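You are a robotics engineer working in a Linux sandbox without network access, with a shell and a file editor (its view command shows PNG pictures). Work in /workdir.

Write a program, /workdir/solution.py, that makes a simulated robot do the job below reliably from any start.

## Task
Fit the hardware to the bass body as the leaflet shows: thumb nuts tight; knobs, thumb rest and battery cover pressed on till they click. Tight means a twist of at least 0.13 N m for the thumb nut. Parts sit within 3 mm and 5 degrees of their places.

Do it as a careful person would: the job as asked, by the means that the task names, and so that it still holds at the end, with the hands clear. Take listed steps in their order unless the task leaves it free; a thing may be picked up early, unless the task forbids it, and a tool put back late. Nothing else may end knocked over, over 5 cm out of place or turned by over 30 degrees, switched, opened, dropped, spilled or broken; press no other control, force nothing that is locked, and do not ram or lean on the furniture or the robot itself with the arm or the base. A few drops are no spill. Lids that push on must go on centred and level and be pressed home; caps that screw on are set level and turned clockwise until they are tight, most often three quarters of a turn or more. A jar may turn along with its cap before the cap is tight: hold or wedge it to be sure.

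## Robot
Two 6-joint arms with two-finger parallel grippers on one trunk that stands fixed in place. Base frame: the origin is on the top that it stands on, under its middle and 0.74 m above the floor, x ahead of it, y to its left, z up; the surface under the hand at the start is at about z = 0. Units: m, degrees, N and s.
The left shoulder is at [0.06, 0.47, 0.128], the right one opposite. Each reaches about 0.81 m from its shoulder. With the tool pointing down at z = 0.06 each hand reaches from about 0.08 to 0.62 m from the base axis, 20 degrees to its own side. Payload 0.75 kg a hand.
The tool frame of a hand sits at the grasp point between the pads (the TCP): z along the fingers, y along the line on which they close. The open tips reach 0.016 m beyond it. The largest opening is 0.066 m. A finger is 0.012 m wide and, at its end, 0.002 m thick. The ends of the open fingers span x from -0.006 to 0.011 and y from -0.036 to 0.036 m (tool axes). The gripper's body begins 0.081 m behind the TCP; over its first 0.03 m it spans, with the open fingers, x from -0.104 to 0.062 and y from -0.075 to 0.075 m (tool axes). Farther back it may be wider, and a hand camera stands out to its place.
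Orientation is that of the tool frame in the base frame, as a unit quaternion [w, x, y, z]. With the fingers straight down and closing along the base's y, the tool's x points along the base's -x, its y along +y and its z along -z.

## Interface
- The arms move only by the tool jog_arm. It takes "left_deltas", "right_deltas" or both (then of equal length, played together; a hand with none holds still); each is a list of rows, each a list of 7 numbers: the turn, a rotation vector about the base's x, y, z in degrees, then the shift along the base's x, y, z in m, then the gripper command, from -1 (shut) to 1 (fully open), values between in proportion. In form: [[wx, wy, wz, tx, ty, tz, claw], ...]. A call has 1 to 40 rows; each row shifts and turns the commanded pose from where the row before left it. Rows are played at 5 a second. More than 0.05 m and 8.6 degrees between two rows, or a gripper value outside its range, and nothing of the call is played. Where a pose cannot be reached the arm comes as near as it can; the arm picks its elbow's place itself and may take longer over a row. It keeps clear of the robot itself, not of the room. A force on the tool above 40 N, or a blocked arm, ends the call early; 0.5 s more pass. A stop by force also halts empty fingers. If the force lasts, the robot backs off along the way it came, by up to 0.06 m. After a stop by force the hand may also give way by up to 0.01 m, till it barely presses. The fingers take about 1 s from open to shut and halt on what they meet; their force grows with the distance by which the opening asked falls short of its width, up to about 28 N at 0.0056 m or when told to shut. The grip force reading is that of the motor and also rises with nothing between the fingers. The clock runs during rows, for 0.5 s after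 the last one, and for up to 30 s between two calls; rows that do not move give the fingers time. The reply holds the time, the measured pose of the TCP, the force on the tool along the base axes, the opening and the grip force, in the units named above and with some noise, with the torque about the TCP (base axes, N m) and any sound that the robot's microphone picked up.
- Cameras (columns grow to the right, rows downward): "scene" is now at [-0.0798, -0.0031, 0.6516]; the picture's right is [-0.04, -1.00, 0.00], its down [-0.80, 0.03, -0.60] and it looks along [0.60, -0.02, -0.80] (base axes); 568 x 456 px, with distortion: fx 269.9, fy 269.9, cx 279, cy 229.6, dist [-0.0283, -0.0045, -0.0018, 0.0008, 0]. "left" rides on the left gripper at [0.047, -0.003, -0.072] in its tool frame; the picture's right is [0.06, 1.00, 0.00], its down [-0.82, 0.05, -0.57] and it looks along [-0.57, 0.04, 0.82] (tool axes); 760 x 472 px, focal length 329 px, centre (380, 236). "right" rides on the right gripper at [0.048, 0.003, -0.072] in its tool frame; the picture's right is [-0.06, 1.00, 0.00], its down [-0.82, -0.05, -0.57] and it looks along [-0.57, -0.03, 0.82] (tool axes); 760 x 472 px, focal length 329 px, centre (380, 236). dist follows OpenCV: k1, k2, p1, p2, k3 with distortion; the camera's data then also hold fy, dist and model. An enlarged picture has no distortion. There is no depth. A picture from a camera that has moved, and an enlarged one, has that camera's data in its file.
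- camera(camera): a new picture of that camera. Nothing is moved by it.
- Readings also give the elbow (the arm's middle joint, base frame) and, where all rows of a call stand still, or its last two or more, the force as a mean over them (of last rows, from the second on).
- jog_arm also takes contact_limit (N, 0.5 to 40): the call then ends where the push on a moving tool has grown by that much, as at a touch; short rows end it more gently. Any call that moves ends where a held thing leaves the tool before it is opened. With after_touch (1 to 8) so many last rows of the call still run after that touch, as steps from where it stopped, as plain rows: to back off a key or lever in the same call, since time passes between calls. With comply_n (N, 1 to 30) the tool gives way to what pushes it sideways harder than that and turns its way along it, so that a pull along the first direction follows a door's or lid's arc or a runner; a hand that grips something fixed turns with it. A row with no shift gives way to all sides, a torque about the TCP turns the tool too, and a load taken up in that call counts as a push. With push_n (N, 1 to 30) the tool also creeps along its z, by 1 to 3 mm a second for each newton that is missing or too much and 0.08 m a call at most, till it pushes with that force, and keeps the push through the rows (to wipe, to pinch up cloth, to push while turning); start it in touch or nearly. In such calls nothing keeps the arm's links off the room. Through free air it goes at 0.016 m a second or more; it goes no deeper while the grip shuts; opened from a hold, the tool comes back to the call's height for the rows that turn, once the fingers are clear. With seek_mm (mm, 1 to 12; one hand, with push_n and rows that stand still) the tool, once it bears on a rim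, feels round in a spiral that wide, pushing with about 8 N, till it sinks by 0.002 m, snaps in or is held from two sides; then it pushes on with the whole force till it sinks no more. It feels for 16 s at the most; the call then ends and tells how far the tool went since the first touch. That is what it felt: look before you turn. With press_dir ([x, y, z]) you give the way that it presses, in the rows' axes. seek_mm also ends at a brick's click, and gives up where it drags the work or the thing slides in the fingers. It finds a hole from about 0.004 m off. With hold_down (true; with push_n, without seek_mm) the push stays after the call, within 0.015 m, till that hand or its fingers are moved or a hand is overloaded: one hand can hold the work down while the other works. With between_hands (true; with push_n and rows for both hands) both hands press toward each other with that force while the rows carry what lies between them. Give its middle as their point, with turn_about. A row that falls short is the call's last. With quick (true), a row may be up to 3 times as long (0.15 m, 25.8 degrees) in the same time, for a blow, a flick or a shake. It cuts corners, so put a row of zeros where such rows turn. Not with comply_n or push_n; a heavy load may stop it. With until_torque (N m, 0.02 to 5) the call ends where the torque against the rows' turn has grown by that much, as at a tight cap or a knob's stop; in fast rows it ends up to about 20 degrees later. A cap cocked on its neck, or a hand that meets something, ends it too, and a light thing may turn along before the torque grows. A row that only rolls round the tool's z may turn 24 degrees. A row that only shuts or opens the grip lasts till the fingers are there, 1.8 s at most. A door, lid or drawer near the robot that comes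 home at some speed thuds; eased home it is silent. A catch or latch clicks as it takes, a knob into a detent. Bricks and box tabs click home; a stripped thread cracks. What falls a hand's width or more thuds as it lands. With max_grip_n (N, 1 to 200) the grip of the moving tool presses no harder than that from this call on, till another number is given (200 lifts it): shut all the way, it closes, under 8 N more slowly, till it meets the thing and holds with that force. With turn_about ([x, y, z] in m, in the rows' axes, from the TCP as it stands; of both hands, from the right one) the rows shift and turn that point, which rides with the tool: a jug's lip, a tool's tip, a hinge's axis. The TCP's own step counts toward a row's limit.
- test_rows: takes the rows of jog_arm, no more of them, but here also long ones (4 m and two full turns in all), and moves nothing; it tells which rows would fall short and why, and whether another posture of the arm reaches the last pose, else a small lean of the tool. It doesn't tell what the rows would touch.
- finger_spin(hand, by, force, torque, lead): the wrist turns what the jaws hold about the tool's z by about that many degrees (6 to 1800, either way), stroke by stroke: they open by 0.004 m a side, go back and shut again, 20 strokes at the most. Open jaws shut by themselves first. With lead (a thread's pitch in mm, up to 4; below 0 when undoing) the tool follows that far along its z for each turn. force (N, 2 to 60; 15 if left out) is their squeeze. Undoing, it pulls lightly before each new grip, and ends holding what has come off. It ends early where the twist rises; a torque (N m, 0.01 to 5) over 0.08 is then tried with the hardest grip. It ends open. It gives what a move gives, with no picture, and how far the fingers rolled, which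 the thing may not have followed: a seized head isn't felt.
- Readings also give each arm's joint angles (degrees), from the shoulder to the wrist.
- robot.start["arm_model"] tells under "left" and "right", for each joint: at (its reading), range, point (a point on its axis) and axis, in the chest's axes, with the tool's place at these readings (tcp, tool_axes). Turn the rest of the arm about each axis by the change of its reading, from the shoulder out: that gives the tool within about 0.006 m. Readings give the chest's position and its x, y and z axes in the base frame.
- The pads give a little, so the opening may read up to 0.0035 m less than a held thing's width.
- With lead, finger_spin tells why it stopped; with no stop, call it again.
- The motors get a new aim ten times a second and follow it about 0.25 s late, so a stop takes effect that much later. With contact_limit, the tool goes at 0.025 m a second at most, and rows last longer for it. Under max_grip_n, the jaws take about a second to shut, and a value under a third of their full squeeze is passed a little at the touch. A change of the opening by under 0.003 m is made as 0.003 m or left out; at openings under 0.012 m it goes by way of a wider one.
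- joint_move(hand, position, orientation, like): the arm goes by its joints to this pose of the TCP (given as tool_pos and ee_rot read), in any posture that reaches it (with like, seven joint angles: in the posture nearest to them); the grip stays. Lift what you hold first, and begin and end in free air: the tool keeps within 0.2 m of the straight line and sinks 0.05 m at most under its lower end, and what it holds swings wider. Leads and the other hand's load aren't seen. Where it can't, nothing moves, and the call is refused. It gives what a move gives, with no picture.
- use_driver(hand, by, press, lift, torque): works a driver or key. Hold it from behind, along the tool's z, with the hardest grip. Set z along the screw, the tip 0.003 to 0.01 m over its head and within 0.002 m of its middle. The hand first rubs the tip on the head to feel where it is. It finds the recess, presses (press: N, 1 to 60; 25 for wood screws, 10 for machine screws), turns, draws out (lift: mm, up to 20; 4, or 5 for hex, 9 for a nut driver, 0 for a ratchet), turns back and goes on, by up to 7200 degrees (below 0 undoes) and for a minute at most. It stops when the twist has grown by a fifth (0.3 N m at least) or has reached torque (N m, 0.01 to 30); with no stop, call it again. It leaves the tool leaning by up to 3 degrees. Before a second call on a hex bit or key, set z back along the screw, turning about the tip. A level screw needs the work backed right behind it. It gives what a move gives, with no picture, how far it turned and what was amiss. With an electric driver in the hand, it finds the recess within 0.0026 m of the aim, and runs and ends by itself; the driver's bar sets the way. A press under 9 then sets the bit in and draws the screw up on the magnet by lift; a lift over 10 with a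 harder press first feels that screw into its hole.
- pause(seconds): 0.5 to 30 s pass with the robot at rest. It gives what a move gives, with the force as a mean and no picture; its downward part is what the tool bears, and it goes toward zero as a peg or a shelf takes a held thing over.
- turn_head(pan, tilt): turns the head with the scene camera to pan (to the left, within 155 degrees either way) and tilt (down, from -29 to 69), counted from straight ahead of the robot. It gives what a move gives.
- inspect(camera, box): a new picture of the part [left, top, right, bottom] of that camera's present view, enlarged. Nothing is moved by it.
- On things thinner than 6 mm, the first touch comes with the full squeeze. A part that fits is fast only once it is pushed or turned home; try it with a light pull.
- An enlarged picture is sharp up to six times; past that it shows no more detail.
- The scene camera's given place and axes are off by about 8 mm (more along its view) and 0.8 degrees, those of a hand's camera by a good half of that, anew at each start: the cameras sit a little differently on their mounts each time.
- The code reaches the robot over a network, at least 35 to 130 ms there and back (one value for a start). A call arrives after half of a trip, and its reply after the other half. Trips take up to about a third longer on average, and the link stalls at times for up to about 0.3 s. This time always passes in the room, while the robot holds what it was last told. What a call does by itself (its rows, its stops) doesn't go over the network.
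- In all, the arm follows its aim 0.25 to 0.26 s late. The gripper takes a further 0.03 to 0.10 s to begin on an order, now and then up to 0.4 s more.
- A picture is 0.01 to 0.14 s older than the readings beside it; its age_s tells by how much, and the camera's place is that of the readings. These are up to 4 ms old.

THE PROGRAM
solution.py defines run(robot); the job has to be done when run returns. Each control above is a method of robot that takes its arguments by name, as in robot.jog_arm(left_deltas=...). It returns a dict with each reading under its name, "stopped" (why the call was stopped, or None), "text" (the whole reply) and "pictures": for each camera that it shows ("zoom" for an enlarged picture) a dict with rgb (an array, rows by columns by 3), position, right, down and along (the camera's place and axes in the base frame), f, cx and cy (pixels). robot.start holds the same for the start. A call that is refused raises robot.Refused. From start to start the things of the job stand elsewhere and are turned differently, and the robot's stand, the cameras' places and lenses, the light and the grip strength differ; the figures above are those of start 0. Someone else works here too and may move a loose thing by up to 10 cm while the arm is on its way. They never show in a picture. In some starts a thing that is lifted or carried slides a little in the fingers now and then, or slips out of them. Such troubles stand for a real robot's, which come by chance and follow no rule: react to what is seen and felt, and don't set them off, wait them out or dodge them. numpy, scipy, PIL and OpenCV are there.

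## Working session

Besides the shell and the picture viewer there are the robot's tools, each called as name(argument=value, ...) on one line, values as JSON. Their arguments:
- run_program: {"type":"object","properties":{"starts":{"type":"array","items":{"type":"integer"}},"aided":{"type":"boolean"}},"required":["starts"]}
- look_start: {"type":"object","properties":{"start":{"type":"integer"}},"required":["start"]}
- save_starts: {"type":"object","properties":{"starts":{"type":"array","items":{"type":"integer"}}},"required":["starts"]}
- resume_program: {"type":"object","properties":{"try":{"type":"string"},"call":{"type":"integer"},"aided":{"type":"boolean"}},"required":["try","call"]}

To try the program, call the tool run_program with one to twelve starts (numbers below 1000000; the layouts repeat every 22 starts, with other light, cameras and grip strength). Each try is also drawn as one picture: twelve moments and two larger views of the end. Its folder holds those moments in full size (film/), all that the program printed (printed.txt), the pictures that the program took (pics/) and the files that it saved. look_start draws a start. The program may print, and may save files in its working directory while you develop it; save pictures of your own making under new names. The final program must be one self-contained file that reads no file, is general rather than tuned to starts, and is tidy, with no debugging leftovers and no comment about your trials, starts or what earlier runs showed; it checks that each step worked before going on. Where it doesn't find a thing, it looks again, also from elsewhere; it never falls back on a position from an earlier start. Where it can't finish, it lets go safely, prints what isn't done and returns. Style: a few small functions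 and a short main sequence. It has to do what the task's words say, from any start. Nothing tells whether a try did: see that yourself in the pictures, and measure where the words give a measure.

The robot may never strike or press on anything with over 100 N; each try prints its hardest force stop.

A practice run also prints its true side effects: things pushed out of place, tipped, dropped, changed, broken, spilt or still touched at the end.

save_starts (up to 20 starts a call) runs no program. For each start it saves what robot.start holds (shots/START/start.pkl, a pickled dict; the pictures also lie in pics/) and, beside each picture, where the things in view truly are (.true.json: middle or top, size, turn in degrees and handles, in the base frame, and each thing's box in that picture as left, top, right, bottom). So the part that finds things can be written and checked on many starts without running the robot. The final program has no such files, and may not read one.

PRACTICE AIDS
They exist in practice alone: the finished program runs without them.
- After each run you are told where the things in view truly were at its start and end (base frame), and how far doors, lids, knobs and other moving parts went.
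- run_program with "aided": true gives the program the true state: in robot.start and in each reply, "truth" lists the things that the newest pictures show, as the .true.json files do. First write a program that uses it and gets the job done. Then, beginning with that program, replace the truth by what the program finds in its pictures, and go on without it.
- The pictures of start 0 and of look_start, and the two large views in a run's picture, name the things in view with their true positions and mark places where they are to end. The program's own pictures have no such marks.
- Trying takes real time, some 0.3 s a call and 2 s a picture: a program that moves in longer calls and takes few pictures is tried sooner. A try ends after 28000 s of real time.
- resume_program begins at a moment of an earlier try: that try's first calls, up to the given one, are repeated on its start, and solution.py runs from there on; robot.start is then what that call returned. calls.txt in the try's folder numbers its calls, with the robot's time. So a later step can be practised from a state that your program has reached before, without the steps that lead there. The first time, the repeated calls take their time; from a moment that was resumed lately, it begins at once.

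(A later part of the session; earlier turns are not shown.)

```bash
cd /workdir; cat src/a_*.py src/b_*.py src/c_*.py
```

```text
"""Fits the hardware to the bass body in the leaflet's order.

Lengths are in mm and angles in radians unless a name says otherwise. Poses are 4 x 4 matrices.
"""
from dataclasses import dataclass, field
from itertools import product

import cv2
import numpy as np
from scipy import ndimage, optimize
from scipy.spatial.transform import Rotation

DEG = np.pi / 180
UP = np.array([0.0, 0.0, 1.0])


class Trouble(Exception):
    """A step did not work."""


# ---------------------------------------------------------------- poses

def pose_of(rotation=None, position=(0, 0, 0)):
    pose = np.eye(4)
    if rotation is not None:
        pose[:3, :3] = rotation
    pose[:3, 3] = position
    return pose


def turn(vector):
    return cv2.Rodrigues(np.array(vector, float))[0]


def upright(x=0.0, y=0.0, z=0.0, yaw=0.0):
    return pose_of(turn([0, 0, yaw]), (x, y, z))


def twist(step):
    """The pose that turns by step[:3] and shifts by step[3:]."""
    return pose_of(turn(step[:3]), step[3:])


def inverse(pose):
    return pose_of(pose[:3, :3].T, -pose[:3, :3].T @ pose[:3, 3])


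def carry(pose, points):
    return np.asarray(points, float) @ pose[:3, :3].T + pose[:3, 3]


def gap(goal, pose):
    """The turn and the shift, in the outer frame's axes, that take pose to goal."""
    return np.r_[Rotation.from_matrix(goal[:3, :3] @ pose[:3, :3].T).as_rotvec(), goal[:3, 3] - pose[:3, 3]]


def moved(pose, step):
    """The pose after a turn about its own origin and a shift, both in the outer frame's axes."""
    return pose_of(turn(step[:3]) @ pose[:3, :3], pose[:3, 3] + step[3:])


def raised(pose, height):
    return pose_of(pose[:3, :3], pose[:3, 3] + height * UP)


def yaw_of(pose):
    return np.arctan2(pose[1, 0], pose[0, 0])


def tilt_of(pose):
    return np.arccos(np.clip(pose[..., 2, 2], -1, 1))


def norm(vector):
    return float(np.linalg.norm(vector))


def spread(turn_deg, shift):
    """Standard deviations of a pose; each argument is one number or three."""
    return np.r_[np.broadcast_to(turn_deg, 3) * DEG, np.broadcast_to(shift, 3)]


# ---------------------------------------------------------------- shapes

def loop(length, width, radius, z, x=0.0, y=0.0):
    """The corners of a level rectangle with rounded corners, anticlockwise."""
    radius = max(min(radius, length / 2, width / 2), 0.01)
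    arc = np.linspace(0, np.pi / 2, int(2 + 2.5 * np.sqrt(radius)))
    points = []
    for quarter, signs in enumerate(((1, 1), (-1, 1), (-1, -1), (1, -1))):
        angles = arc + quarter * np.pi / 2
        middle = np.array([x, y]) + np.array(signs) * [length / 2 - radius, width / 2 - radius]
        points.append(middle + radius * np.c_[np.cos(angles), np.sin(angles)])
    points = np.vstack(points)
    return np.c_[points, np.full(len(points), z)]


def circle(diameter, z, x=0.0, y=0.0):
    return loop(diameter, diameter, diameter / 2, z, x, y)


def block(length, width, radius, bottom, top, fillet=0.0, x=0.0, y=0.0):
    """Points whose hull is an upright block with rounded corners and a filleted top."""
    loops = [loop(length, width, radius, bottom, x, y)]
    for angle in np.linspace(0, np.pi / 2, 4 if fillet else 1):
        inset = fillet * (1 - np.cos(angle))
        loops.append(loop(length - 2 * inset, width - 2 * inset, radius - inset,
                          top - fillet * (1 - np.sin(angle)), x, y))
    return np.vstack(loops)


def post(diameter, bottom, top, fillet=0.0, x=0.0, y=0.0):
    return block(diameter, diameter, diameter / 2, bottom, top, fillet, x, y)


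@dataclass
class Shape:
    """Convex solids from the lowest up, and closed lines on faces that look up and on faces that look down."""
    solids: list
    marks: list = field(default_factory=list)
    under: list = field(default_factory=list)


def fingers(opening):
    """The two finger wedges in the tool frame."""
    wedge = np.array([(-1.85, 0.27, 15.5), (8.15, 0.27, 15.5), (-1.85, 1.9, 15.5), (8.15, 1.9, 15.5),
                      (19.4, 6.3, -38), (19.4, 23.3, -38), (-18.9, 4.4, -38), (-18.9, 23.3, -38)])
    wedge[:, 1] += opening / 2
    return [wedge, wedge * [1, -1, 1]]


def knuckles(opening):
    """The thick upper parts of the fingers in the tool frame."""
    knuckle = np.array([(x, y + opening / 2, z) for x, z in ((20, -36), (-19, -36), (32, -47), (-26, -55), (30, -58))
                        for y in (4.5, 26)])
    return [knuckle, knuckle * [1, -1, 1]]


# ---------------------------------------------------------------- fitting shapes to pictures

class View:
    """An undistorted picture, its camera's pose, and the pixels that are known to be hidden."""

    def __init__(self, picture, pose):
        self.picture, self.rgb, self.pose = picture, picture["rgb"], pose
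        self.f, self.centre = picture["f"], np.array([picture["cx"], picture["cy"]])
        self.smooth = cv2.GaussianBlur(self.rgb.astype(np.float32), (0, 0), 0.8)
        self.hidden = np.zeros(self.rgb.shape[:2], np.uint8)

    def project(self, points):
        local = (points - self.pose[:3, 3]) @ self.pose[:3, :3]
        return local[..., :2] / np.maximum(local[..., 2:], 1.0) * self.f + self.centre

    def cast(self, pixels, z):
        """The points at height z that the pixels show."""
        pixels = np.asarray(pixels, float)
        rays = np.insert((pixels - self.centre) / self.f, 2, 1.0, axis=-1) @ self.pose[:3, :3].T
        return self.pose[:3, 3] + rays * (z - self.pose[2, 3]) / rays[..., 2:]

    def scale(self, point):
        """Pixels per mm at a point."""
        return self.f / max((point - self.pose[:3, 3]) @ self.pose[:3, 2], 1.0)

    def shows(self, pixels, border=3):
        height, width = self.hidden.shape
        x, y = np.moveaxis(np.rint(pixels).astype(int), -1, 0)
        within = (x >= border) & (x < width - border) & (y >= border) & (y < height - border)
        return within & (self.hidden[np.clip(y, 0, height - 1), np.clip(x, 0, width - 1)] == 0)

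    def hide(self, solids, pose, margin=1.0):
        for solid in solids:
            points = carry(pose, solid)
            hull = cv2.convexHull(np.rint(self.project(points)).astype(np.int32))
            cv2.fillConvexPoly(self.hidden, hull, 1)
            cv2.polylines(self.hidden, [hull], True, 1, int(2 * margin * self.scale(points.mean(0))) + 1)

    def sample(self, pixels):
        return cv2.remap(self.smooth, pixels.astype(np.float32), None, cv2.INTER_CUBIC,
                         borderMode=cv2.BORDER_REPLICATE)


def along_loop(points, pixels, spacing):
    """Evenly spaced points of a closed line, and the line's outward normals in the picture."""
    steps = np.roll(pixels, -1, 0) - pixels
    lengths = np.hypot(*steps.T) + 1e-9
    ends = np.cumsum(lengths)
    count = int(np.clip(ends[-1] / spacing, 6, 400))
    at = (np.arange(count) + 0.5) * ends[-1] / count
    side = np.searchsorted(ends, at)
    share = 1 - (ends[side] - at) / lengths[side]
    sense = np.sign(np.sum(pixels[:, 0] * steps[:, 1] - pixels[:, 1] * steps[:, 0]))
    normals = sense * np.c_[steps[side, 1], -steps[side, 0]] / lengths[side, None]
    return points[side] + share[:, None] * (np.roll(points, -1, 0) - points)[side], normals


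def depth_inside(hull, pixels):
    """How far pixels lie inside a convex polygon."""
    sides = np.roll(hull, -1, 0) - hull
    sides /= np.hypot(*sides.T)[:, None] + 1e-9
    offsets = pixels[:, None] - hull
    return (sides[:, 0] * offsets[..., 1] - sides[:, 1] * offsets[..., 0]).min(1)


def outline(view, shape, pose, spacing):
    """Visible edge points in the shape's frame, and their normals in the picture."""
    hulls, curves, eye = [], [], carry(inverse(pose), view.pose[:3, 3])
    for solid in shape.solids if eye[2] > 0 else shape.solids[::-1]:
        pixels = view.project(carry(pose, solid))
        corners = cv2.convexHull(pixels.astype(np.float32), returnPoints=False).ravel()
        hulls.append(pixels[corners])
        curves.append((solid[corners], pixels[corners], len(hulls)))
    for mark in shape.marks:
        if eye[2] > mark[0, 2] + 0.15 * norm(eye):
            level = sum(solid[:, 2].max() < mark[0, 2] + 0.5 for solid in shape.solids)
            curves.append((mark, view.project(carry(pose, mark)), level))
    if eye[2] < -0.15 * norm(eye):
        curves += [(mark, view.project(carry(pose, mark)), len(hulls)) for mark in shape.under]
    found = []
    for points, pixels, level in curves:
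        points, normals = along_loop(points, pixels, spacing)
        pixels = view.project(carry(pose, points))
        inside = np.array([depth_inside(hull, pixels) for hull in hulls]).reshape(len(hulls), len(points))
        keep = (inside[level:] < -0.5).all(0)
        found.append((points[keep], normals[keep]))
    return [np.concatenate(column) for column in zip(*found)]


def contrast(change, level):
    """The strength of a colour change against the local brightness; changes of hue count more."""
    relative = change / (level + 25)
    grey = relative.mean(-1)
    return np.sqrt(grey ** 2 + 3 * ((relative - grey[..., None]) ** 2).sum(-1))


def edge_peaks(view, pixels, normals, reach):
    """Places and strengths of the edges that cross each normal within reach."""
    steps = np.arange(-reach - 2, reach + 3)
    lines = pixels[:, None] + steps[:, None] * normals[:, None]
    tangents = 1.5 * normals[:, None, ::-1] * [1, -1]
    profile = sum(view.sample(lines + side * tangents) for side in (-1, 0, 1)) / 3
    level = ndimage.uniform_filter1d(profile, 13, axis=1)
    strength = contrast(profile[:, 2:] - profile[:, :-2], level[:, 1:-1])
    slope = np.linalg.norm(profile[:, 2:] - profile[:, :-2], axis=2)
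    before, here, after = slope[:, :-2], slope[:, 1:-1], slope[:, 2:]
    peak = (here > before) & (here >= after) & view.shows(lines[:, 2:-2])
    places = steps[2:-2] + peak * (after - before) / (2 * np.maximum(2 * here - before - after, 1e-6))
    return places, strength[:, 1:-1] * peak


def pixel_rates(view, points, normals, origin):
    """Motion of points along their normals per unit turn about the origin and per unit shift."""
    local = (points - view.pose[:3, 3]) @ view.pose[:3, :3]
    rates = np.c_[normals, -(normals * local[:, :2]).sum(1) / local[:, 2]] * view.f / local[:, 2:]
    rates = rates @ view.pose[:3, :3].T
    return np.c_[np.cross(points - origin, rates), rates]


@dataclass
class Fit:
    pose: np.ndarray
    support: float = 0.0  # share of the outline in view that lies on edges
    strength: float = 0.0  # mean contrast along it
    seen: float = 0.0  # share of the outline that is in view
    length: float = 0.0  # length of the outline in view

    @property
    def evidence(self):
        return (self.support - 0.45) * self.length


def refine(view, shape, pose, doubt, reach, axes=None, start=None):
    """Fits a pose to the edges within reach (mm); doubt is how far it may leave the given one along axes."""
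    to_world = np.kron(np.eye(2), np.eye(3) if axes is None else axes) * doubt
    prior, pose = pose, pose if start is None else start
    scale = view.scale(pose[:3, 3])
    spacing = np.clip(scale, 2.5, 6)
    for width in np.geomspace(max(reach * scale, 2), 2, 4):
        points, normals = outline(view, shape, pose, spacing)
        points = carry(pose, points)
        shown = view.shows(view.project(points))
        if shown.sum() < 8:
            return Fit(pose)
        points, normals = points[shown], normals[shown]
        places, strengths = edge_peaks(view, view.project(points), normals, int(1.5 * width) + 1)
        rates = pixel_rates(view, points, normals, pose[:3, 3]) @ to_world
        known = np.linalg.solve(to_world, gap(pose, prior))
        step, rows = np.zeros(6), np.arange(len(points))
        for blur in np.linspace(0.7, 0.35, 4) * width:
            misses = places - (rates @ step)[:, None]
            best = np.argmax(strengths * np.exp(-0.5 * (misses / blur) ** 2), 1)
            firm = strengths[rows, best] ** 2 / (strengths[rows, best] ** 2 + 0.05 ** 2)
            weights = 0.3 * firm / (1 + (misses[rows, best] / blur) ** 2) ** 2
            step = np.linalg.solve(rates.T * weights @ rates + np.eye(6),
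                                   rates.T @ (weights * places[rows, best]) - known)
        pose = moved(pose, to_world @ step)
    close = np.exp(-0.5 * (misses[rows, best] / max(0.8, 0.25 * scale)) ** 2)
    return Fit(pose, np.mean(close * firm), np.mean(close * np.minimum(strengths[rows, best], 0.6)), shown.mean(),
               len(points) * spacing / scale)


def edge_maps(view, pixel, half, shrink):
    """Edge evidence in eight directions around a pixel, in a picture shrunk by a whole factor."""
    size = 2 * int(half / shrink) + 1
    grid = np.stack(np.meshgrid(*2 * [(np.arange(size * shrink) - (size * shrink - 1) / 2)]), -1) + pixel
    patch = cv2.resize(view.sample(grid), (size, size), interpolation=cv2.INTER_AREA)
    level = cv2.blur(patch, (5, 5))
    dx, dy = cv2.Sobel(patch, -1, 1, 0) / 4, cv2.Sobel(patch, -1, 0, 1) / 4
    angles = np.arange(8) * np.pi / 8
    strength = np.array([contrast(dx * np.cos(a) + dy * np.sin(a), level) for a in angles])
    total = strength.max(0)
    ridge = total / (cv2.dilate(total, np.ones((3, 3))) + 1e-6)
    evidence = (strength / (total + 1e-6)) ** 6 * ridge ** 2 * total ** 2 / (total ** 2 + 0.07 ** 2)
    shown = view.shows(grid[shrink // 2::shrink, shrink // 2::shrink])
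    return np.where(shown, evidence, 0.15).astype(np.float32)


def search(view, shape, poses, radius, step=1.0, count=3):
    """The best few of the given poses when each is slid about within radius on its level."""
    centre = poses[0][:3, 3]
    scale = view.scale(centre)
    shrink = max(1, round(step * scale))
    extent = max(np.linalg.norm(points, axis=1).max() for points in shape.solids + shape.marks)
    middle = view.project(centre)
    maps = edge_maps(view, middle, min(1.5 * scale * (radius + extent), 500), shrink)
    size = maps.shape[1]
    ticks = np.arange(-int(radius / step), int(radius / step) + 1) * step
    shifts = np.array([(x, y, 0) for x in ticks for y in ticks if np.hypot(x, y) <= radius], np.float32)
    results = []
    for pose in poses:
        points, normals = outline(view, shape, pose, max(2.5, scale * extent / 12))
        pixels = view.project(shifts[:, None] + carry(pose, points))
        cells = np.clip(np.rint((pixels - middle) / shrink).astype(int) + size // 2, 0, size - 1)
        bins = np.rint(np.arctan2(normals[:, 1], normals[:, 0]) * 8 / np.pi).astype(int) % 8
        scores = maps[bins, cells[..., 1], cells[..., 0]].mean(1)
        for _ in range(count):
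            best = scores.argmax()
            results.append((scores[best], moved(pose, np.r_[0, 0, 0, shifts[best]])))
            scores[np.linalg.norm(shifts - shifts[best], axis=1) < 2.5 * step] = 0
    results.sort(key=lambda result: -result[0])
    return [pose for _, pose in results[:count]]
```

```bash
cd /workdir; cat src/d_*.py src/e_*.py
```

```text
# ---------------------------------------------------------------- the kit

# The body's frame lies on its top face in the middle of the first pickup pocket, x toward the tail.
BODY_TOP = 40.0
BODY_RIM = np.array([
    (-172, 92), (-166, 104), (-150, 112), (-87, 118), (-31, 104), (0, 102), (20, 108), (93, 132), (135, 136),
    (170, 132), (200, 122), (222, 105), (234, 60), (240, -10), (236, -63), (222, -120), (214, -130), (196, -140),
    (140, -148), (71, -138), (45, -132), (0, -113), (-30, -112), (-85, -117), (-110, -112), (-122, -99),
    (-114, -87), (-85, -79), (-75, -62), (-85, -46), (-122, -36), (-124, 0), (-122, 34), (-104, 48), (-104, 62),
    (-124, 67), (-150, 78)], float)
BODY_SLOPES = [loop(90, 64, 4, 0, -94, 0), np.array([(170, 140, 0), (245, 140, 0), (245, 20, 0)], float)]
POCKETS = [(loop(39, 101, 3, 0), 14), (loop(39, 101, 3, 0, 85), 14), (loop(49.4, 27.4, 0, 0, 99, 98), 22),
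           (loop(107, 28, 3, 0, 123, -101), 13)]
STUDS = ([post(6, 0, 16, 1, x, -101) for x in (51, 195)] + [post(6, 0, 13, 1, 177, y) for y in (-58, 58)]
         + [post(5, 0, 8, 1, x, 70) for x in (-1, 31)])
BODY = Shape([], [rim for rim, _ in POCKETS])

SHAFTS = (-38, 0, 38)
STRINGS = (-28.5, -9.5, 9.5, 28.5)
SHAPES = {
    "battery": Shape([block(45.2, 26.2, 1.5, 0, 17.5, 0.7, x=-1.6)], [loop(0, 23, 0, 17.5, x=9.9)]),
    "preamp": Shape([block(50, 26, 1, 0, 17.5, 1)], [circle(9, 17.8, x) for x in (-12, 12)]),
    "pickup": Shape([block(38, 100, 4, 0, 27.9, 1.5)], [circle(8.3, 28.2, x, y) for x in (-8.5, 8.5) for y in STRINGS]),
    "control plate": Shape([block(170, 37.8, 12, 12, 20, 0.8)] + [post(10.7, 20, 22, 0, x) for x in SHAFTS]
                           + [post(5.9, 22, 32, 0.7, x) for x in SHAFTS],
                           [circle(6.8, 20, x) for x in (-72, 72)]),
    "bridge plate": Shape([block(52, 138, 4.5, 0, 5, 0.5), block(52, 84, 2.5, 5, 12, 0.7)],
                          [circle(6.6, 5, 0, y) for y in (-58, 58)] + [loop(30.8, 14.8, 0, 12, 0, y) for y in STRINGS]),
    "thumb nut": Shape([post(13, 0, 5.5), np.vstack([post(20.2, 5.5, 14.6), circle(19, 16)])],
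                       [circle(6.8, 16), circle(19, 16)], [circle(6.8, 0)]),
    "saddle": Shape([block(30, 14, 1, 0, 16.7, 1)],
                    [loop(27, 2, 0, 16.8)] + [circle(2.6, 16.8, x, y) for x in (-8, 8) for y in (-3.6, 3.6)]),
    "knob": Shape([np.vstack([post(19.5, 0, 15.1), circle(13, 16.7), circle(5, 17.9)])],
                  [circle(19.5, 15.1)], [circle(19.5, 0), circle(6.8, 0)]),
    "thumb rest": Shape([block(52, 14, 4, 0, 14.5, 1.6)], [circle(5.7, 14.6, x) for x in (-16, 16)]),
    "battery cover": Shape([block(48, 26, 1, 0, 3.2), block(58, 36, 3, 3.2, 11.4, 1)]),
}


@dataclass(eq=False)
class Kind:
    """What is common to parts of one name. Their frame lies in the middle of their foot."""
    name: str
    colour: str
    ways: int  # turns about z in which it looks and fits the same; 0 if it is round
    places: list  # x, y and z of its foot in the body's frame
    travel: float  # how far above its place it first meets the body
    entered: float  # how far above its place it is safely on its way in
    tips: float  # height of the fingertips above its foot
    sink: float = 0.5  # how far it may slide home by itself when the fingers can follow no farther
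    fixing: str = "lay"
    plate: str = None  # the plate that carries it
    pad: tuple = None  # where on its top to press, if not on the middle

    def __post_init__(self):
        self.shape = SHAPES[self.name]
        self.points = np.vstack(self.shape.solids + [np.zeros(3)])
        self.low, self.high = self.points.min(0), self.points.max(0)
        self.size, self.middle = self.high - self.low, (self.high + self.low) / 2
        self.pad = self.pad or (0, 0, self.high[2])
        self.places = [upright(*place) for place in self.places]
        self.turns = np.array([upright(yaw=2 * np.pi * i / (self.ways or 12)) for i in range(self.ways or 12)])
        tumbles = [(0, 0), (2, 0), (1, 0), (0, 1), (-1, 0), (0, -1)][:{0: 3, 1: 6, 2: 4}[self.ways]]
        self.rests = [self.resting(turn(np.r_[quarters, 0] * np.pi / 2)) for quarters in tumbles]
        self.on_side = self.rests[2 if self.size[0] < WIDEST_GRASP else 3]

    def resting(self, rotation):
        """Its pose when it is turned so and rests on the origin."""
        return pose_of(rotation, UP * (np.abs(rotation[2]) @ self.size / 2) - rotation @ self.middle)


WIDEST_GRASP = 60
KINDS = [
    Kind("battery", "red", 1, [(99, 98, -21)], 21, 17, 11, 14),
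    Kind("preamp", "blue", 2, [(123, -101, -32)], 32, 15, 11, 10),
    Kind("pickup", "black", 2, [(0, 0, -14), (85, 0, -14)], 14, 9, 17),
    Kind("control plate", "pale", 2, [(123, -101, -12)], 16, 6, 11, 3, pad=(19, 0, 20)),
    Kind("bridge plate", "pale", 2, [(177, 0, 0)], 13, 6, 3),
    Kind("thumb nut", "brass", 0, [(51, -101, 8), (195, -101, 8), (177, -58, 5), (177, 58, 5)], 8, 7, 5.5,
         fixing="screw"),
    Kind("saddle", "brass", 2, [(177, y, 5) for y in STRINGS], 7, 4, 9, plate="bridge plate"),
    Kind("knob", "black", 0, [(123 + x, -101, 10.5) for x in SHAFTS], 9.5, 7, 5, fixing="click", plate="control plate"),
    Kind("thumb rest", "black", 2, [(15, 70, 0)], 8, 5, 5, fixing="click"),
    Kind("battery cover", "black", 2, [(99, 98, -3.2)], 3.2, 2.6, 5.5, fixing="click"),
]


@dataclass(eq=False)
class Part:
    kind: Kind
    pose: np.ndarray
    place: np.ndarray = None  # where in the body's frame it has been fitted
    sure: bool = True  # whether it is known to lie there, and which way up


LEAFLET = np.array([(x, y, z) for x, z in ((0, 0), (151, 262)) for y in (-212, 212)], float)
SHOULDERS = {"left": np.array([60.0, 470.0]), "right": np.array([60.0, -470.0])}
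ROBOT_FEET = [post(100, 0, 60)] + [post(diameter, 0, top, 0, *shoulder) for shoulder in SHOULDERS.values()
                                   for diameter, top in ((215, 15), (150, 80), (100, 160))]


# ---------------------------------------------------------------- finding the body

def join_tiles(tiles, pose):
    """One view made of overlapping enlarged pictures from one camera, their exposures matched."""
    f = max(tile["f"] for tile in tiles)
    boxes = [np.r_[-tile["cx"], -tile["cy"], tile["rgb"].shape[1] - tile["cx"], tile["rgb"].shape[0] - tile["cy"]]
             * f / tile["f"] for tile in tiles]
    low, high = np.min(boxes, 0)[:2], np.max(boxes, 0)[2:]
    size = tuple((high - low).astype(int))
    total, weight = np.zeros(size[::-1] + (3,), np.float32), np.full(size[::-1] + (1,), 1e-6, np.float32)
    for tile, box in zip(tiles, boxes):
        warp = np.c_[np.eye(2) * f / tile["f"], box[:2] - low]
        rgb = cv2.warpAffine(tile["rgb"].astype(np.float32), warp, size, flags=cv2.INTER_CUBIC)
        inner = np.pad(np.ones(np.subtract(tile["rgb"].shape[:2], 6), np.uint8), 3)
        share = cv2.warpAffine(cv2.distanceTransform(inner, cv2.DIST_L1, 3), warp, size)[..., None]
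        both = ((share > 1) & (weight > 1))[..., 0]
        if both.any():
            rgb *= (total[both] / weight[both]).mean(0) / rgb[both].mean(0)
        total += rgb * share
        weight += share
    view = View({"rgb": np.clip(total / weight, 0, 255).astype(np.uint8), "f": f, "cx": -low[0], "cy": -low[1]}, pose)
    view.hidden[weight[..., 0] < 1] = 1
    return view


def flatten(view, image, frame, corner, size, cell):
    """The image resampled on the plane z = 0 of a frame; columns go along its x and rows along its y."""
    lens = np.array([[view.f, 0, view.centre[0]], [0, view.f, view.centre[1]], [0, 0, 1]])
    cells = np.array([[cell, 0, corner[0]], [0, cell, corner[1]], [0, 0, 0], [0, 0, 1]])
    warp = lens @ (inverse(view.pose) @ frame)[:3] @ cells
    flat = cv2.warpPerspective(image, warp, size, flags=cv2.INTER_LINEAR | cv2.WARP_INVERSE_MAP)
    shown = cv2.warpPerspective(1 - view.hidden, warp, size, flags=cv2.INTER_NEAREST | cv2.WARP_INVERSE_MAP)
    ahead = warp[2, 0] * np.arange(size[0]) + warp[2, 1] * np.arange(size[1])[:, None] + warp[2, 2] > 10
    return flat, (shown > 0) & ahead


def paint(image, points, corner, cell, value):
    cv2.fillPoly(image, [np.rint((points[:, :2] - corner) / cell * 8).astype(np.int32)], value, shift=3)


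def guess_body(view):
    """The body's rough pose, from its amber colour and its outline."""
    corner, cell = np.array([0, -450]), 4
    flat, _ = flatten(view, view.smooth, upright(z=BODY_TOP), corner, (175, 225), cell)
    amber = np.log((flat[..., 0] + 10) / (flat[..., 2] + 10))
    amber = np.clip(amber - np.median(amber), 0, 0.4)
    rim = np.c_[BODY_RIM, np.zeros(len(BODY_RIM))]
    guesses = []
    for yaw in np.arange(0, 360, 3) * DEG:
        stamp = np.zeros((141, 141), np.float32)
        paint(stamp, carry(upright(yaw=yaw), rim), -70 * cell, cell, 1)
        stamp -= 0.7 * cv2.dilate(stamp, np.ones((13, 13)))
        _, score, _, place = cv2.minMaxLoc(cv2.filter2D(amber, -1, stamp, borderType=cv2.BORDER_CONSTANT))
        guesses.append((score, *(corner + cell * np.array(place)), BODY_TOP, yaw))
    return upright(*max(guesses)[1:])


def find_body(view):
    """The bare body's pose, from its pockets."""
    guess = guess_body(view)
    poses = [guess @ upright(z=z, yaw=yaw * DEG) for yaw in np.arange(-4, 4.1) for z in (-15, 0, 15)]
    fits = [refine(view, BODY, pose, spread(1, 10), 3) for pose in search(view, BODY, poses, 20, 2, 4)]
    return max(fits, key=lambda fit: fit.support)


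def levelled(camera, body):
    """The camera's and the body's poses, moved together so that the body lies level on the table."""
    level = upright(*body[:2, 3], BODY_TOP, yaw_of(body))
    return level @ inverse(body) @ camera, level


class Grain:
    """The wood grain of the body's top, by which any camera that sees it can be placed."""
    CORNER, SPAN = np.array([-190.0, -180.0]), np.array([470, 350])
    COARSE, FINE = 1.2, 0.4

    def __init__(self, view, body):
        self.maps = {}
        for cell in (self.COARSE, self.FINE):
            top = np.zeros((self.SPAN / cell).astype(int)[::-1], np.uint8)
            paint(top, BODY_RIM, self.CORNER, cell, 1)
            for patch in BODY_SLOPES:
                paint(top, patch, self.CORNER, cell, 0)
            top = cv2.distanceTransform(top, cv2.DIST_L2, 3) * cell > 8
            view.hide(STUDS + [rim for rim, _ in POCKETS], body, 2)
            self.maps[cell] = self.figure(view, body, cell, top)

    def figure(self, view, body, cell, top=True):
        """The fine detail of the top as the view shows it, and where it is valid."""
        image = cv2.GaussianBlur(view.rgb[..., :2].mean(2, np.float32), (0, 0),
                                 np.clip(0.4 * cell * view.f / norm(view.pose[2, 3] - BODY_TOP), 0.3, 3))
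        grey, valid = flatten(view, np.log(image + 10), body, self.CORNER, tuple((self.SPAN / cell).astype(int)), cell)
        valid = (valid & top).astype(np.float32)
        near, wide = (cv2.GaussianBlur(grey * valid, (0, 0), width / cell)
                      / (cv2.GaussianBlur(valid, (0, 0), width / cell) + 1e-6) for width in (0.4, 3))
        return (near - wide) * valid, valid

    def match(self, view, body, cell, half, reach):
        """Points of the top and the pixels at which the view shows them."""
        known, known_valid = self.maps[cell]
        seen, seen_valid = self.figure(view, body, cell, known_valid > 0 if reach < 10 else True)
        whole = cv2.blur(known_valid * seen_valid, (2 * half + 1,) * 2) > (0.97 if reach < 10 else 0.75)
        edge, pairs = half + reach, []
        places = np.argwhere(whole[edge:-edge:half, edge:-edge:half]) * half + edge
        places = places[::len(places) // 500 + 1]
        for y, x in places:
            scores = cv2.matchTemplate(seen[y - edge:y + edge + 1, x - edge:x + edge + 1],
                                       known[y - half:y + half + 1, x - half:x + half + 1], cv2.TM_CCOEFF_NORMED)
            _, best, _, (i, j) = cv2.minMaxLoc(scores)
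            if best > 0.55 and 0 < i < 2 * reach and 0 < j < 2 * reach:
                pairs.append((x, y, *(np.array([x + i, y + j]) - reach + summit(scores[j - 1:j + 2, i - 1:i + 2]))))
        pairs = np.array(pairs, float).reshape(-1, 2, 2)
        if len(pairs) >= 8:
            _, agree = cv2.findHomography(pairs[:, 0], pairs[:, 1], cv2.RANSAC, 2.0 if cell > 1 else 1.0)
            pairs = pairs[(agree.ravel() > 0) & (agree.sum() > 0.2 * len(places) or reach > 9)]
        points = np.insert(pairs * cell + self.CORNER, 2, 0, axis=2)
        return points[:, 0], view.project(carry(body, points[:, 1]))

    def search(self, view, body, reach=40):
        """The body's pose, slid and turned on its level, at which its grain agrees best with the view."""
        known, _ = self.maps[self.COARSE]
        known, edge, results = np.clip(known, -0.04, 0.04), int(reach / self.COARSE), []
        for yaw in np.arange(-8, 8.1) * DEG:
            seen, valid = self.figure(view, body @ upright(yaw=yaw), self.COARSE)
            seen = np.clip(seen, -0.04, 0.04)
            shared, power = (cv2.matchTemplate(np.pad(image, edge), pattern, cv2.TM_CCORR)
                             for image, pattern in ((seen, known), (valid, known ** 2)))
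            _, score, _, place = cv2.minMaxLoc(shared / np.sqrt(np.maximum(power, 0) + 0.2))
            results.append((score, yaw, *(np.array(place) - edge) * self.COARSE))
        _, yaw, x, y = max(results)
        return body @ upright(yaw=yaw) @ upright(x, y)

    def place_camera(self, view, body, doubt, rough=False):
        """Corrects the view's pose against the body; returns how many patches of grain agree."""
        stages = [(self.COARSE, 12, 30), (self.COARSE, 10, 6)] * rough + [(self.FINE, 10, 9), (self.FINE, 10, 4)]
        given = view.pose
        for stage in stages:
            points, pixels = self.match(view, body, *stage)
            if len(points) < 8:
                view.pose = given
                return 0
            points = carry(body, points)
            noise = 0.2 * stage[0] / self.FINE * view.scale(points.mean(0)) * max(1, np.sqrt(len(points) / 30))

            def misses(step):
                view.pose = moved(given, step * doubt)
                return np.r_[(view.project(points) - pixels).ravel() / noise, step]

            misses(optimize.least_squares(misses, gap(view.pose, given) / doubt, loss="soft_l1").x)
        return len(points)


def summit(values):
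    """Where the paraboloid through 3 x 3 values peaks, from their middle."""
    slope = np.array([values[1, 2] - values[1, 0], values[2, 1] - values[0, 1]]) / 2
    skew = (values[2, 2] + values[0, 0] - values[0, 2] - values[2, 0]) / 4
    bend = np.array([[values[1, ::2].sum(), skew], [skew, values[::2, 1].sum()]]) - np.eye(2) * 2.00001 * values[1, 1]
    return np.clip(-np.linalg.solve(bend, slope), -1, 1)
```

```bash
cd /workdir; cat src/f_*.py src/g_*.py
```

```text
# ---------------------------------------------------------------- finding the room and the loose parts

def find_leaflet(view):
    shape = Shape([LEAFLET])
    poses = search(view, shape, [upright(550, 0, 0, yaw * DEG) for yaw in np.arange(-15, 15.1, 1.5)], 220, 5, 4)
    fits = [refine(view, shape, pose, spread((0.1, 0.1, 3), (20, 20, 0.5)), 8) for pose in poses]
    return max(fits, key=lambda fit: fit.support)


def find_table(view):
    """The y of the table's right and left edges and the x of its far one, each seen as a dark crease."""
    def crease(corner, size, axis):
        grey, shown = flatten(view, np.log(view.smooth.mean(2) + 10), np.eye(4), corner, size, 2)
        dip = ndimage.gaussian_filter1d(grey, 2.5, axis=1 - axis, order=2)
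        dip *= ndimage.minimum_filter(shown, 15)
        return corner[axis] + 2 * np.argmax(np.clip(dip, -0.01, 0.01).mean(axis))

    return crease((250, -760), (200, 110), 1), crease((250, 480), (200, 110), 1), crease((660, -560), (90, 550), 0)


def colour_maps(view):
    """For each colour of the kit, how well each pixel has it, judged against the table around it."""
    small = cv2.resize(view.rgb, None, fx=0.25, fy=0.25, interpolation=cv2.INTER_AREA)
    covered = cv2.resize(view.hidden, small.shape[1::-1], interpolation=cv2.INTER_NEAREST)
    small = small[tuple(ndimage.distance_transform_edt(covered, return_distances=False, return_indices=True))]
    table = cv2.resize(cv2.medianBlur(small, 2 * int(view.f / 45) + 1), view.rgb.shape[1::-1])
    r, g, b = np.moveaxis(np.log((view.smooth + 10) / (table + np.float32(10))), 2, 0)
    light, cool, green = (r + g + b) / 3, b - r, g - (r + b) / 2

    def above(value, low, high):
        return np.clip((value - low) / (high - low), 0, 1) * (view.hidden == 0)

    maps = {"black": above(-light, 0.5, 0.9) * above(cool, -0.5, -0.3) * above(-cool, -0.9, -0.6),
            "blue": above(cool, 0.6, 0.9),
            "brass": above(-cool, 0.15, 0.45) * above(green, -0.05, 0.05),
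            "pale": above(cool, 0.06, 0.14) * above(light, -1.1, -0.8) * above(-cool, -0.9, -0.6),
            "red": above(-green, 0.25, 0.45) * above(-cool, 0.2, 0.5)}
    return maps


def silhouette(view, points, margin=0):
    mask = np.zeros_like(view.hidden)
    hull = cv2.convexHull(np.rint(view.project(points)).astype(np.int32))
    cv2.fillConvexPoly(mask, hull, 1)
    if margin:
        cv2.polylines(mask, [hull], True, 1, int(2 * margin * view.scale(points.mean(0))) + 1)
    return (mask > 0) & (view.hidden == 0)


def colour_match(view, kind, pose, maps):
    """Near 1 where the part's colour fills its outline and ends there."""
    colour = np.maximum(maps["red"], maps["pale"]) if kind.colour == "red" else maps[kind.colour]
    points = carry(pose, np.vstack(kind.shape.solids[:2]))
    inside = silhouette(view, points)
    around = silhouette(view, points, 5) & ~silhouette(view, points, 1.5)
    if not inside.any() or not around.any():
        return 0.0
    return min(1.0, 0.25 + colour[inside].mean()) * (1 - colour[around].mean()) ** 2


def seeds(view, kind, maps, count):
    """The pixels around which the part's colour is thickest."""
    width = 8 if kind.colour == "red" else np.sqrt(kind.size[0] * kind.size[1]) / 3
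    blur = width * view.f / 800
    density = cv2.GaussianBlur(maps[kind.colour], (0, 0), blur)
    peaks = np.argwhere((density == cv2.dilate(density, np.ones((int(2 * blur),) * 2))) & (density > 0.1))
    return peaks[np.argsort(-density[tuple(peaks.T)])[:count], ::-1]


def yaws_of(kind, step, rest=np.eye(4)):
    """Yaws that tell the poses of a resting part apart, spaced so that its ends move by about the step."""
    ways = kind.ways if abs(rest[2, 2]) > 0.5 else 1
    if not ways:
        return [0.0]
    return np.linspace(0, 2 * np.pi / ways, int(np.pi * kind.size.max() / step / ways), endpoint=False)


def find_kind(view, kind, count, maps):
    """Up to count poses of parts of one kind that stand on the table, with their scores."""
    found = []
    mark = upright(-16) if kind.colour == "red" else np.eye(4)
    for pixel in seeds(view, kind, maps, count + 6):
        x, y, _ = view.cast(pixel, 0.7 * kind.high[2])
        poses = [upright(x, y, 0, yaw) @ mark for yaw in yaws_of(kind, 2.5)]
        poses = search(view, kind.shape, poses, 6 + kind.size[:2].max() / 4, 1.5)
        fits = [refine(view, kind.shape, pose, spread((0.1, 0.1, 4), (5, 5, 1)), 2) for pose in poses]
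        found += [(fit.support * colour_match(view, kind, fit.pose, maps) * fit.seen ** 0.5, fit.pose) for fit in fits]
    best = []
    for score, pose in sorted(found, key=lambda entry: -entry[0]):
        if score > 0.25 and all(norm(pose[:2, 3] - other[:2, 3]) > 0.9 * kind.size[:2].min() for _, other in best):
            best.append((score, pose))
    return best[:count]


def find_any_way_up(view, kind, point, radius, step):
    """Fits of a part that rests or leans anyhow near a point, the likeliest first."""
    fits = []
    for rest in kind.rests:
        poses = [upright(*point, yaw) @ rest for yaw in yaws_of(kind, 2 * step, rest)]
        fits += [refine(view, kind.shape, pose, spread(4, 5), 2 * step)
                 for pose in search(view, kind.shape, poses, radius, step, 4)]
    return sorted(fits, key=lambda fit: -fit.evidence)


def find_leaning(view, kind, fit):
    """The given fit, or a clearly better one in which the part leans."""
    pivot = pose_of(None, carry(fit.pose, kind.middle))
    fits = []
    for x, y in product((-24, -12, 0, 12, 24), repeat=2):
        leant = pivot @ twist(np.r_[x * DEG, y * DEG, 0, 0, 0, 0]) @ inverse(pivot) @ fit.pose
        fits += [refine(view, kind.shape, pose, spread(10, 8), 3) for pose in search(view, kind.shape, [leant], 6, 1, 1)]
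    best = max(fits, key=lambda other: other.evidence)
    return best if best.support > fit.support + 0.08 else fit


# ---------------------------------------------------------------- the arms

UPPER_ARM, FOREARM, WRIST_TO_TCP, SHOULDER_HEIGHT = np.array([59.55, 0.0, 300.0]), 300.0, 200.0, 128.0
JOINT_LOW = np.array([-170, -100, 19, -120, 15, -170]) * DEG
JOINT_HIGH = np.array([170, 68.5, 170, 120, 122, 170]) * DEG
FULL_OPENING = 66.0
TIPS = np.array([3.2, 0.0, 15.5])
FINGERS_DOWN = np.diag([-1.0, 1.0, -1.0, 1.0])


def about(axis, angles):
    """Rotation matrices about the y axis (1) or the z axis (2), for any number of angles."""
    i, j = (2, 0) if axis == 1 else (0, 1)
    matrices = np.zeros(np.shape(angles) + (3, 3))
    matrices[..., axis, axis] = 1
    matrices[..., i, i] = matrices[..., j, j] = np.cos(angles)
    matrices[..., j, i], matrices[..., i, j] = np.sin(angles), -np.sin(angles)
    return matrices


def forward(shoulder, joints):
    """The tool's pose, and the places of the upper arm's bend, the elbow and the wrist."""
    q = np.moveaxis(joints, -1, 0)
    upper = about(2, q[0]) @ about(1, q[1])
    fore = upper @ about(1, q[2])
    hand = fore @ about(2, q[3]) @ about(1, q[4]) @ about(2, q[5])
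    elbow = shoulder + upper @ UPPER_ARM
    wrist = elbow + FOREARM * fore[..., 2]
    pose = np.zeros(hand.shape[:-2] + (4, 4))
    pose[..., :3, :3], pose[..., :3, 3], pose[..., 3, 3] = hand, wrist + WRIST_TO_TCP * hand[..., 2], 1
    return pose, (shoulder + UPPER_ARM[2] * upper[..., 2], elbow, wrist)


def solve_joints(shoulder, poses):
    """Elbow-up joint angles for tool poses; a pose that is too far gets a straight arm."""
    x, y, z = np.moveaxis(poses[..., :3, 3] - WRIST_TO_TCP * poses[..., :3, 2] - shoulder, -1, 0)
    upper, bend = norm(UPPER_ARM), np.arctan2(UPPER_ARM[0], UPPER_ARM[2])
    fold = np.arccos(np.clip((x * x + y * y + z * z - upper ** 2 - FOREARM ** 2) / (2 * upper * FOREARM), -1, 1))
    waist = np.arctan2(y, x)
    lift = np.arctan2(np.hypot(x, y), z) - np.arctan2(FOREARM * np.sin(fold), upper + FOREARM * np.cos(fold)) - bend
    hand = np.swapaxes(about(2, waist) @ about(1, lift + fold + bend), -1, -2) @ poses[..., :3, :3]
    return np.stack([waist, lift, fold + bend, np.arctan2(hand[..., 1, 2], hand[..., 0, 2]),
                     np.arccos(np.clip(hand[..., 2, 2], -1, 1)), np.arctan2(hand[..., 2, 1], -hand[..., 2, 0])], -1)


def picture_pose(picture):
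    axes = Rotation.from_matrix(np.array([picture["right"], picture["down"], picture["along"]]).T)
    return pose_of(axes.as_matrix(), 1000 * np.array(picture["position"]))


class Arm:
    """One arm. Its joints are soft, so it knows how they are read, how they sag and how they stick."""
    SAG = np.array([0, 0, 1.15, 0, -0.55, 0]) * DEG
    STICK = np.array([0.14, 0.72, 0.25, 0.15, 0.05, 0.13]) * DEG
    RUN_UP = np.array([1, 1.5, 3.5, -2.5, -3, 2]) * DEG

    def __init__(self, robot, hand):
        self.robot, self.hand = robot, hand
        self.signs = np.array([1, 1, 1, 1, 1, 1] if hand == "right" else [-1, 1, 1, -1, 1, -1])
        self.nominal_shoulder = np.r_[SHOULDERS[hand], SHOULDER_HEIGHT]
        self.shoulder, self.offsets = self.nominal_shoulder, np.zeros(6)
        self.take_reading(robot.start)
        self.mount = inverse(forward(self.shoulder, self.read)[0]) @ picture_pose(robot.start["pictures"][hand])
        self.eye = self.mount
        self.slack, self.claw = np.zeros(6), FULL_OPENING
        self.held, self.grip = None, None
        self.aimed, self.clicks = self.tool[:3, :3], 0

    def take_reading(self, reply):
        """Notes the joint angles, made more exact than they are rounded by the reading of the tool's pose."""
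        self.reply, self.opening = reply, 1000 * reply[self.hand + "_grip_width"]
        rounded = np.delete(reply[self.hand + "_joint angles"], 2) * DEG * self.signs
        rotation = Rotation.from_quat(np.roll(reply[self.hand + "_ee_rot"], -1)).as_matrix()
        poses = forward(self.nominal_shoulder, rounded + np.vstack([np.zeros(6), 1e-4 * np.eye(6)]))[0]
        rates = np.array([gap(other, poses[0]) / 1e-4 / spread(0.07, 0.1) for other in poses[1:]])
        miss = gap(pose_of(rotation, 1000 * np.array(reply[self.hand + "_tool_pos"])), poses[0]) / spread(0.07, 0.1)
        self.read = rounded + np.linalg.solve(rates @ rates.T + np.eye(6) / (0.05 * DEG) ** 2, rates @ miss)

    @property
    def joints(self):
        return self.read + self.offsets

    @property
    def tool(self):
        return forward(self.shoulder, self.joints)[0]

    def solve(self, poses):
        return solve_joints(self.shoulder, poses)

    def room_to_move(self, joints):
        """The least angle that is left to a joint's limit, as commanded or in truth."""
        both = np.stack([joints, joints - self.offsets - self.SAG])
        return np.minimum(both - JOINT_LOW, JOINT_HIGH - both).min((0, -1))

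    def call(self, control, **arguments):
        try:
            self.take_reading(getattr(self.robot, control)(**arguments))
        except self.robot.Refused as refusal:
            raise Trouble(f"{control} was refused: {refusal}") from refusal
        self.clicks += any(sound in str(self.reply.get("heard")) for sound in ("snap", "click"))
        return self.reply

    def jump(self, pose):
        """Moves by the joints to a pose, as it is read."""
        orientation = np.roll(Rotation.from_matrix(pose[:3, :3]).as_quat(), 1)
        self.call("joint_move", hand=self.hand, position=(pose[:3, 3] / 1000).tolist(), orientation=orientation.tolist())
        self.aimed = pose[:3, :3]

    def play(self, steps, **options):
        """Plays steps of the commanded pose and returns why they were stopped, if they were."""
        rows = np.insert(np.array(steps) / spread(1, 1000), 6, 2 * self.claw / FULL_OPENING - 1, axis=1).tolist()
        for step in steps:
            self.aimed = turn(step[:3]) @ self.aimed
        for first in range(0, len(rows), 40):
            stopped = self.call("jog_arm", **{self.hand + "_deltas": rows[first:first + 40]}, **options)["stopped"]
            if stopped:
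                return stopped
        return None

    def follow(self, path, **options):
        """Moves through joint angles, one per row, allowing for the play in each joint."""
        aims, slack, last = [self.joints + self.slack * self.STICK], self.slack, self.joints
        for joints in path:
            slack = np.clip(slack + (joints - last) / self.STICK * 4, -1, 1)
            aims.append(joints + slack * self.STICK)
            last = joints
        poses = forward(self.nominal_shoulder, np.array(aims) - self.offsets - self.SAG)[0]
        self.slack, steps = slack, []
        for before, after in zip(poses, poses[1:]):
            step = gap(after, before)
            count = int(max(norm(step[:3]) / (8.4 * DEG), norm(step[3:]) / 48)) + 1
            steps += [step / count] * count
        return self.play(steps + [np.zeros(6)], **options)

    def glide(self, goal, pace=8, **options):
        """Moves the tool along a straight line by about pace mm a row, easing in at the end."""
        start = self.tool
        step = gap(goal, start)
        shares = eased(max(norm(step[3:]) / pace, norm(step[:3]) / (4 * DEG)))
        return self.follow(self.solve(np.array([moved(start, share * step) for share in shares])), **options)

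    def settle(self, goal, within, tries=5):
        """Runs up to the goal from one side again and again till the tool stands over it within so many mm."""
        joints = self.solve(goal)
        run_up = self.RUN_UP * [1, 1, np.clip((joints[2] - JOINT_LOW[2]) / self.RUN_UP[2], 0.3, 1), 1, 1, 1]
        for attempt in range(tries):
            gain = 1 if attempt == 0 or norm(miss[3:5]) > 2 else 0.7 / np.sqrt(attempt)
            aim = self.joints + gain * (joints - self.joints)
            away = [self.joints + share * (aim - run_up - self.joints) for share in (0.5, 1, 1)]
            stopped = self.follow(away + [aim - (1 - share) * run_up for share in eased(3)])
            miss = gap(goal, self.tool)
            if stopped or (norm(miss[3:5]) < within and abs(miss[5]) < 2.5 and norm(miss[:3]) < within * DEG):
                break
        return miss

    def relax(self):
        """Brings the command to the middle of the joints' play, so that the tool stays put when it is shaken."""
        aims = np.array([self.joints + self.slack * self.STICK, self.joints])
        before, after = forward(self.nominal_shoulder, aims - self.offsets - self.SAG)[0]
        self.slack = np.zeros(6)
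        self.play([gap(after, before)])

    def roll_rows(self, roll, pace=23.5 * DEG):
        """Rows that turn the last joint alone to an angle."""
        angle = roll - self.read[5]
        rows = int(abs(angle) / pace) + 1
        return [np.r_[self.aimed[:, 2] * angle / rows, 0, 0, 0]] * rows

    def push(self, force, rows):
        stopped = self.play(np.zeros((rows, 6)), push_n=force, press_dir=[0, 0, -1])
        if stopped:
            raise Trouble(f"the push was stopped: {stopped}")

    def set_opening(self, opening, **options):
        self.claw = min(opening, FULL_OPENING)
        self.play(np.zeros((1, 6)), **options)

    def look(self, around=None, zoom=1.0):
        """A view from the hand's camera with the fingers marked as hidden; enlarged around a point if asked."""
        if zoom == 1:
            picture = self.robot.camera(camera=self.hand)["pictures"][self.hand]
        else:
            plain = View(self.robot.start["pictures"][self.hand], self.tool @ self.eye)
            picture = enlarge(self.robot, self.hand, plain.project(around), plain.rgb.shape, zoom)
        return self.view(picture)

    def view(self, picture):
        view = View(picture, self.tool @ self.eye)
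        view.hide(fingers(self.opening) + knuckles(self.opening), self.tool, 0.4)
        return view


def eased(rows):
    """Shares of a way, one per row, that start gently and end slowly."""
    time = np.linspace(0, 1, int(1.5 * rows) + 3)[1:]
    return 1 - (1 - time) ** 2 * (1 + 2 * time)


def enlarge(robot, camera, pixel, shape, zoom):
    size = np.array(shape[1::-1])
    half = size / zoom / 2
    middle = np.clip(pixel, half, size - half)
    box = [int(edge) for edge in np.r_[middle - half, middle + half]]
    return robot.inspect(camera=camera, box=box)["pictures"]["zoom"]
```

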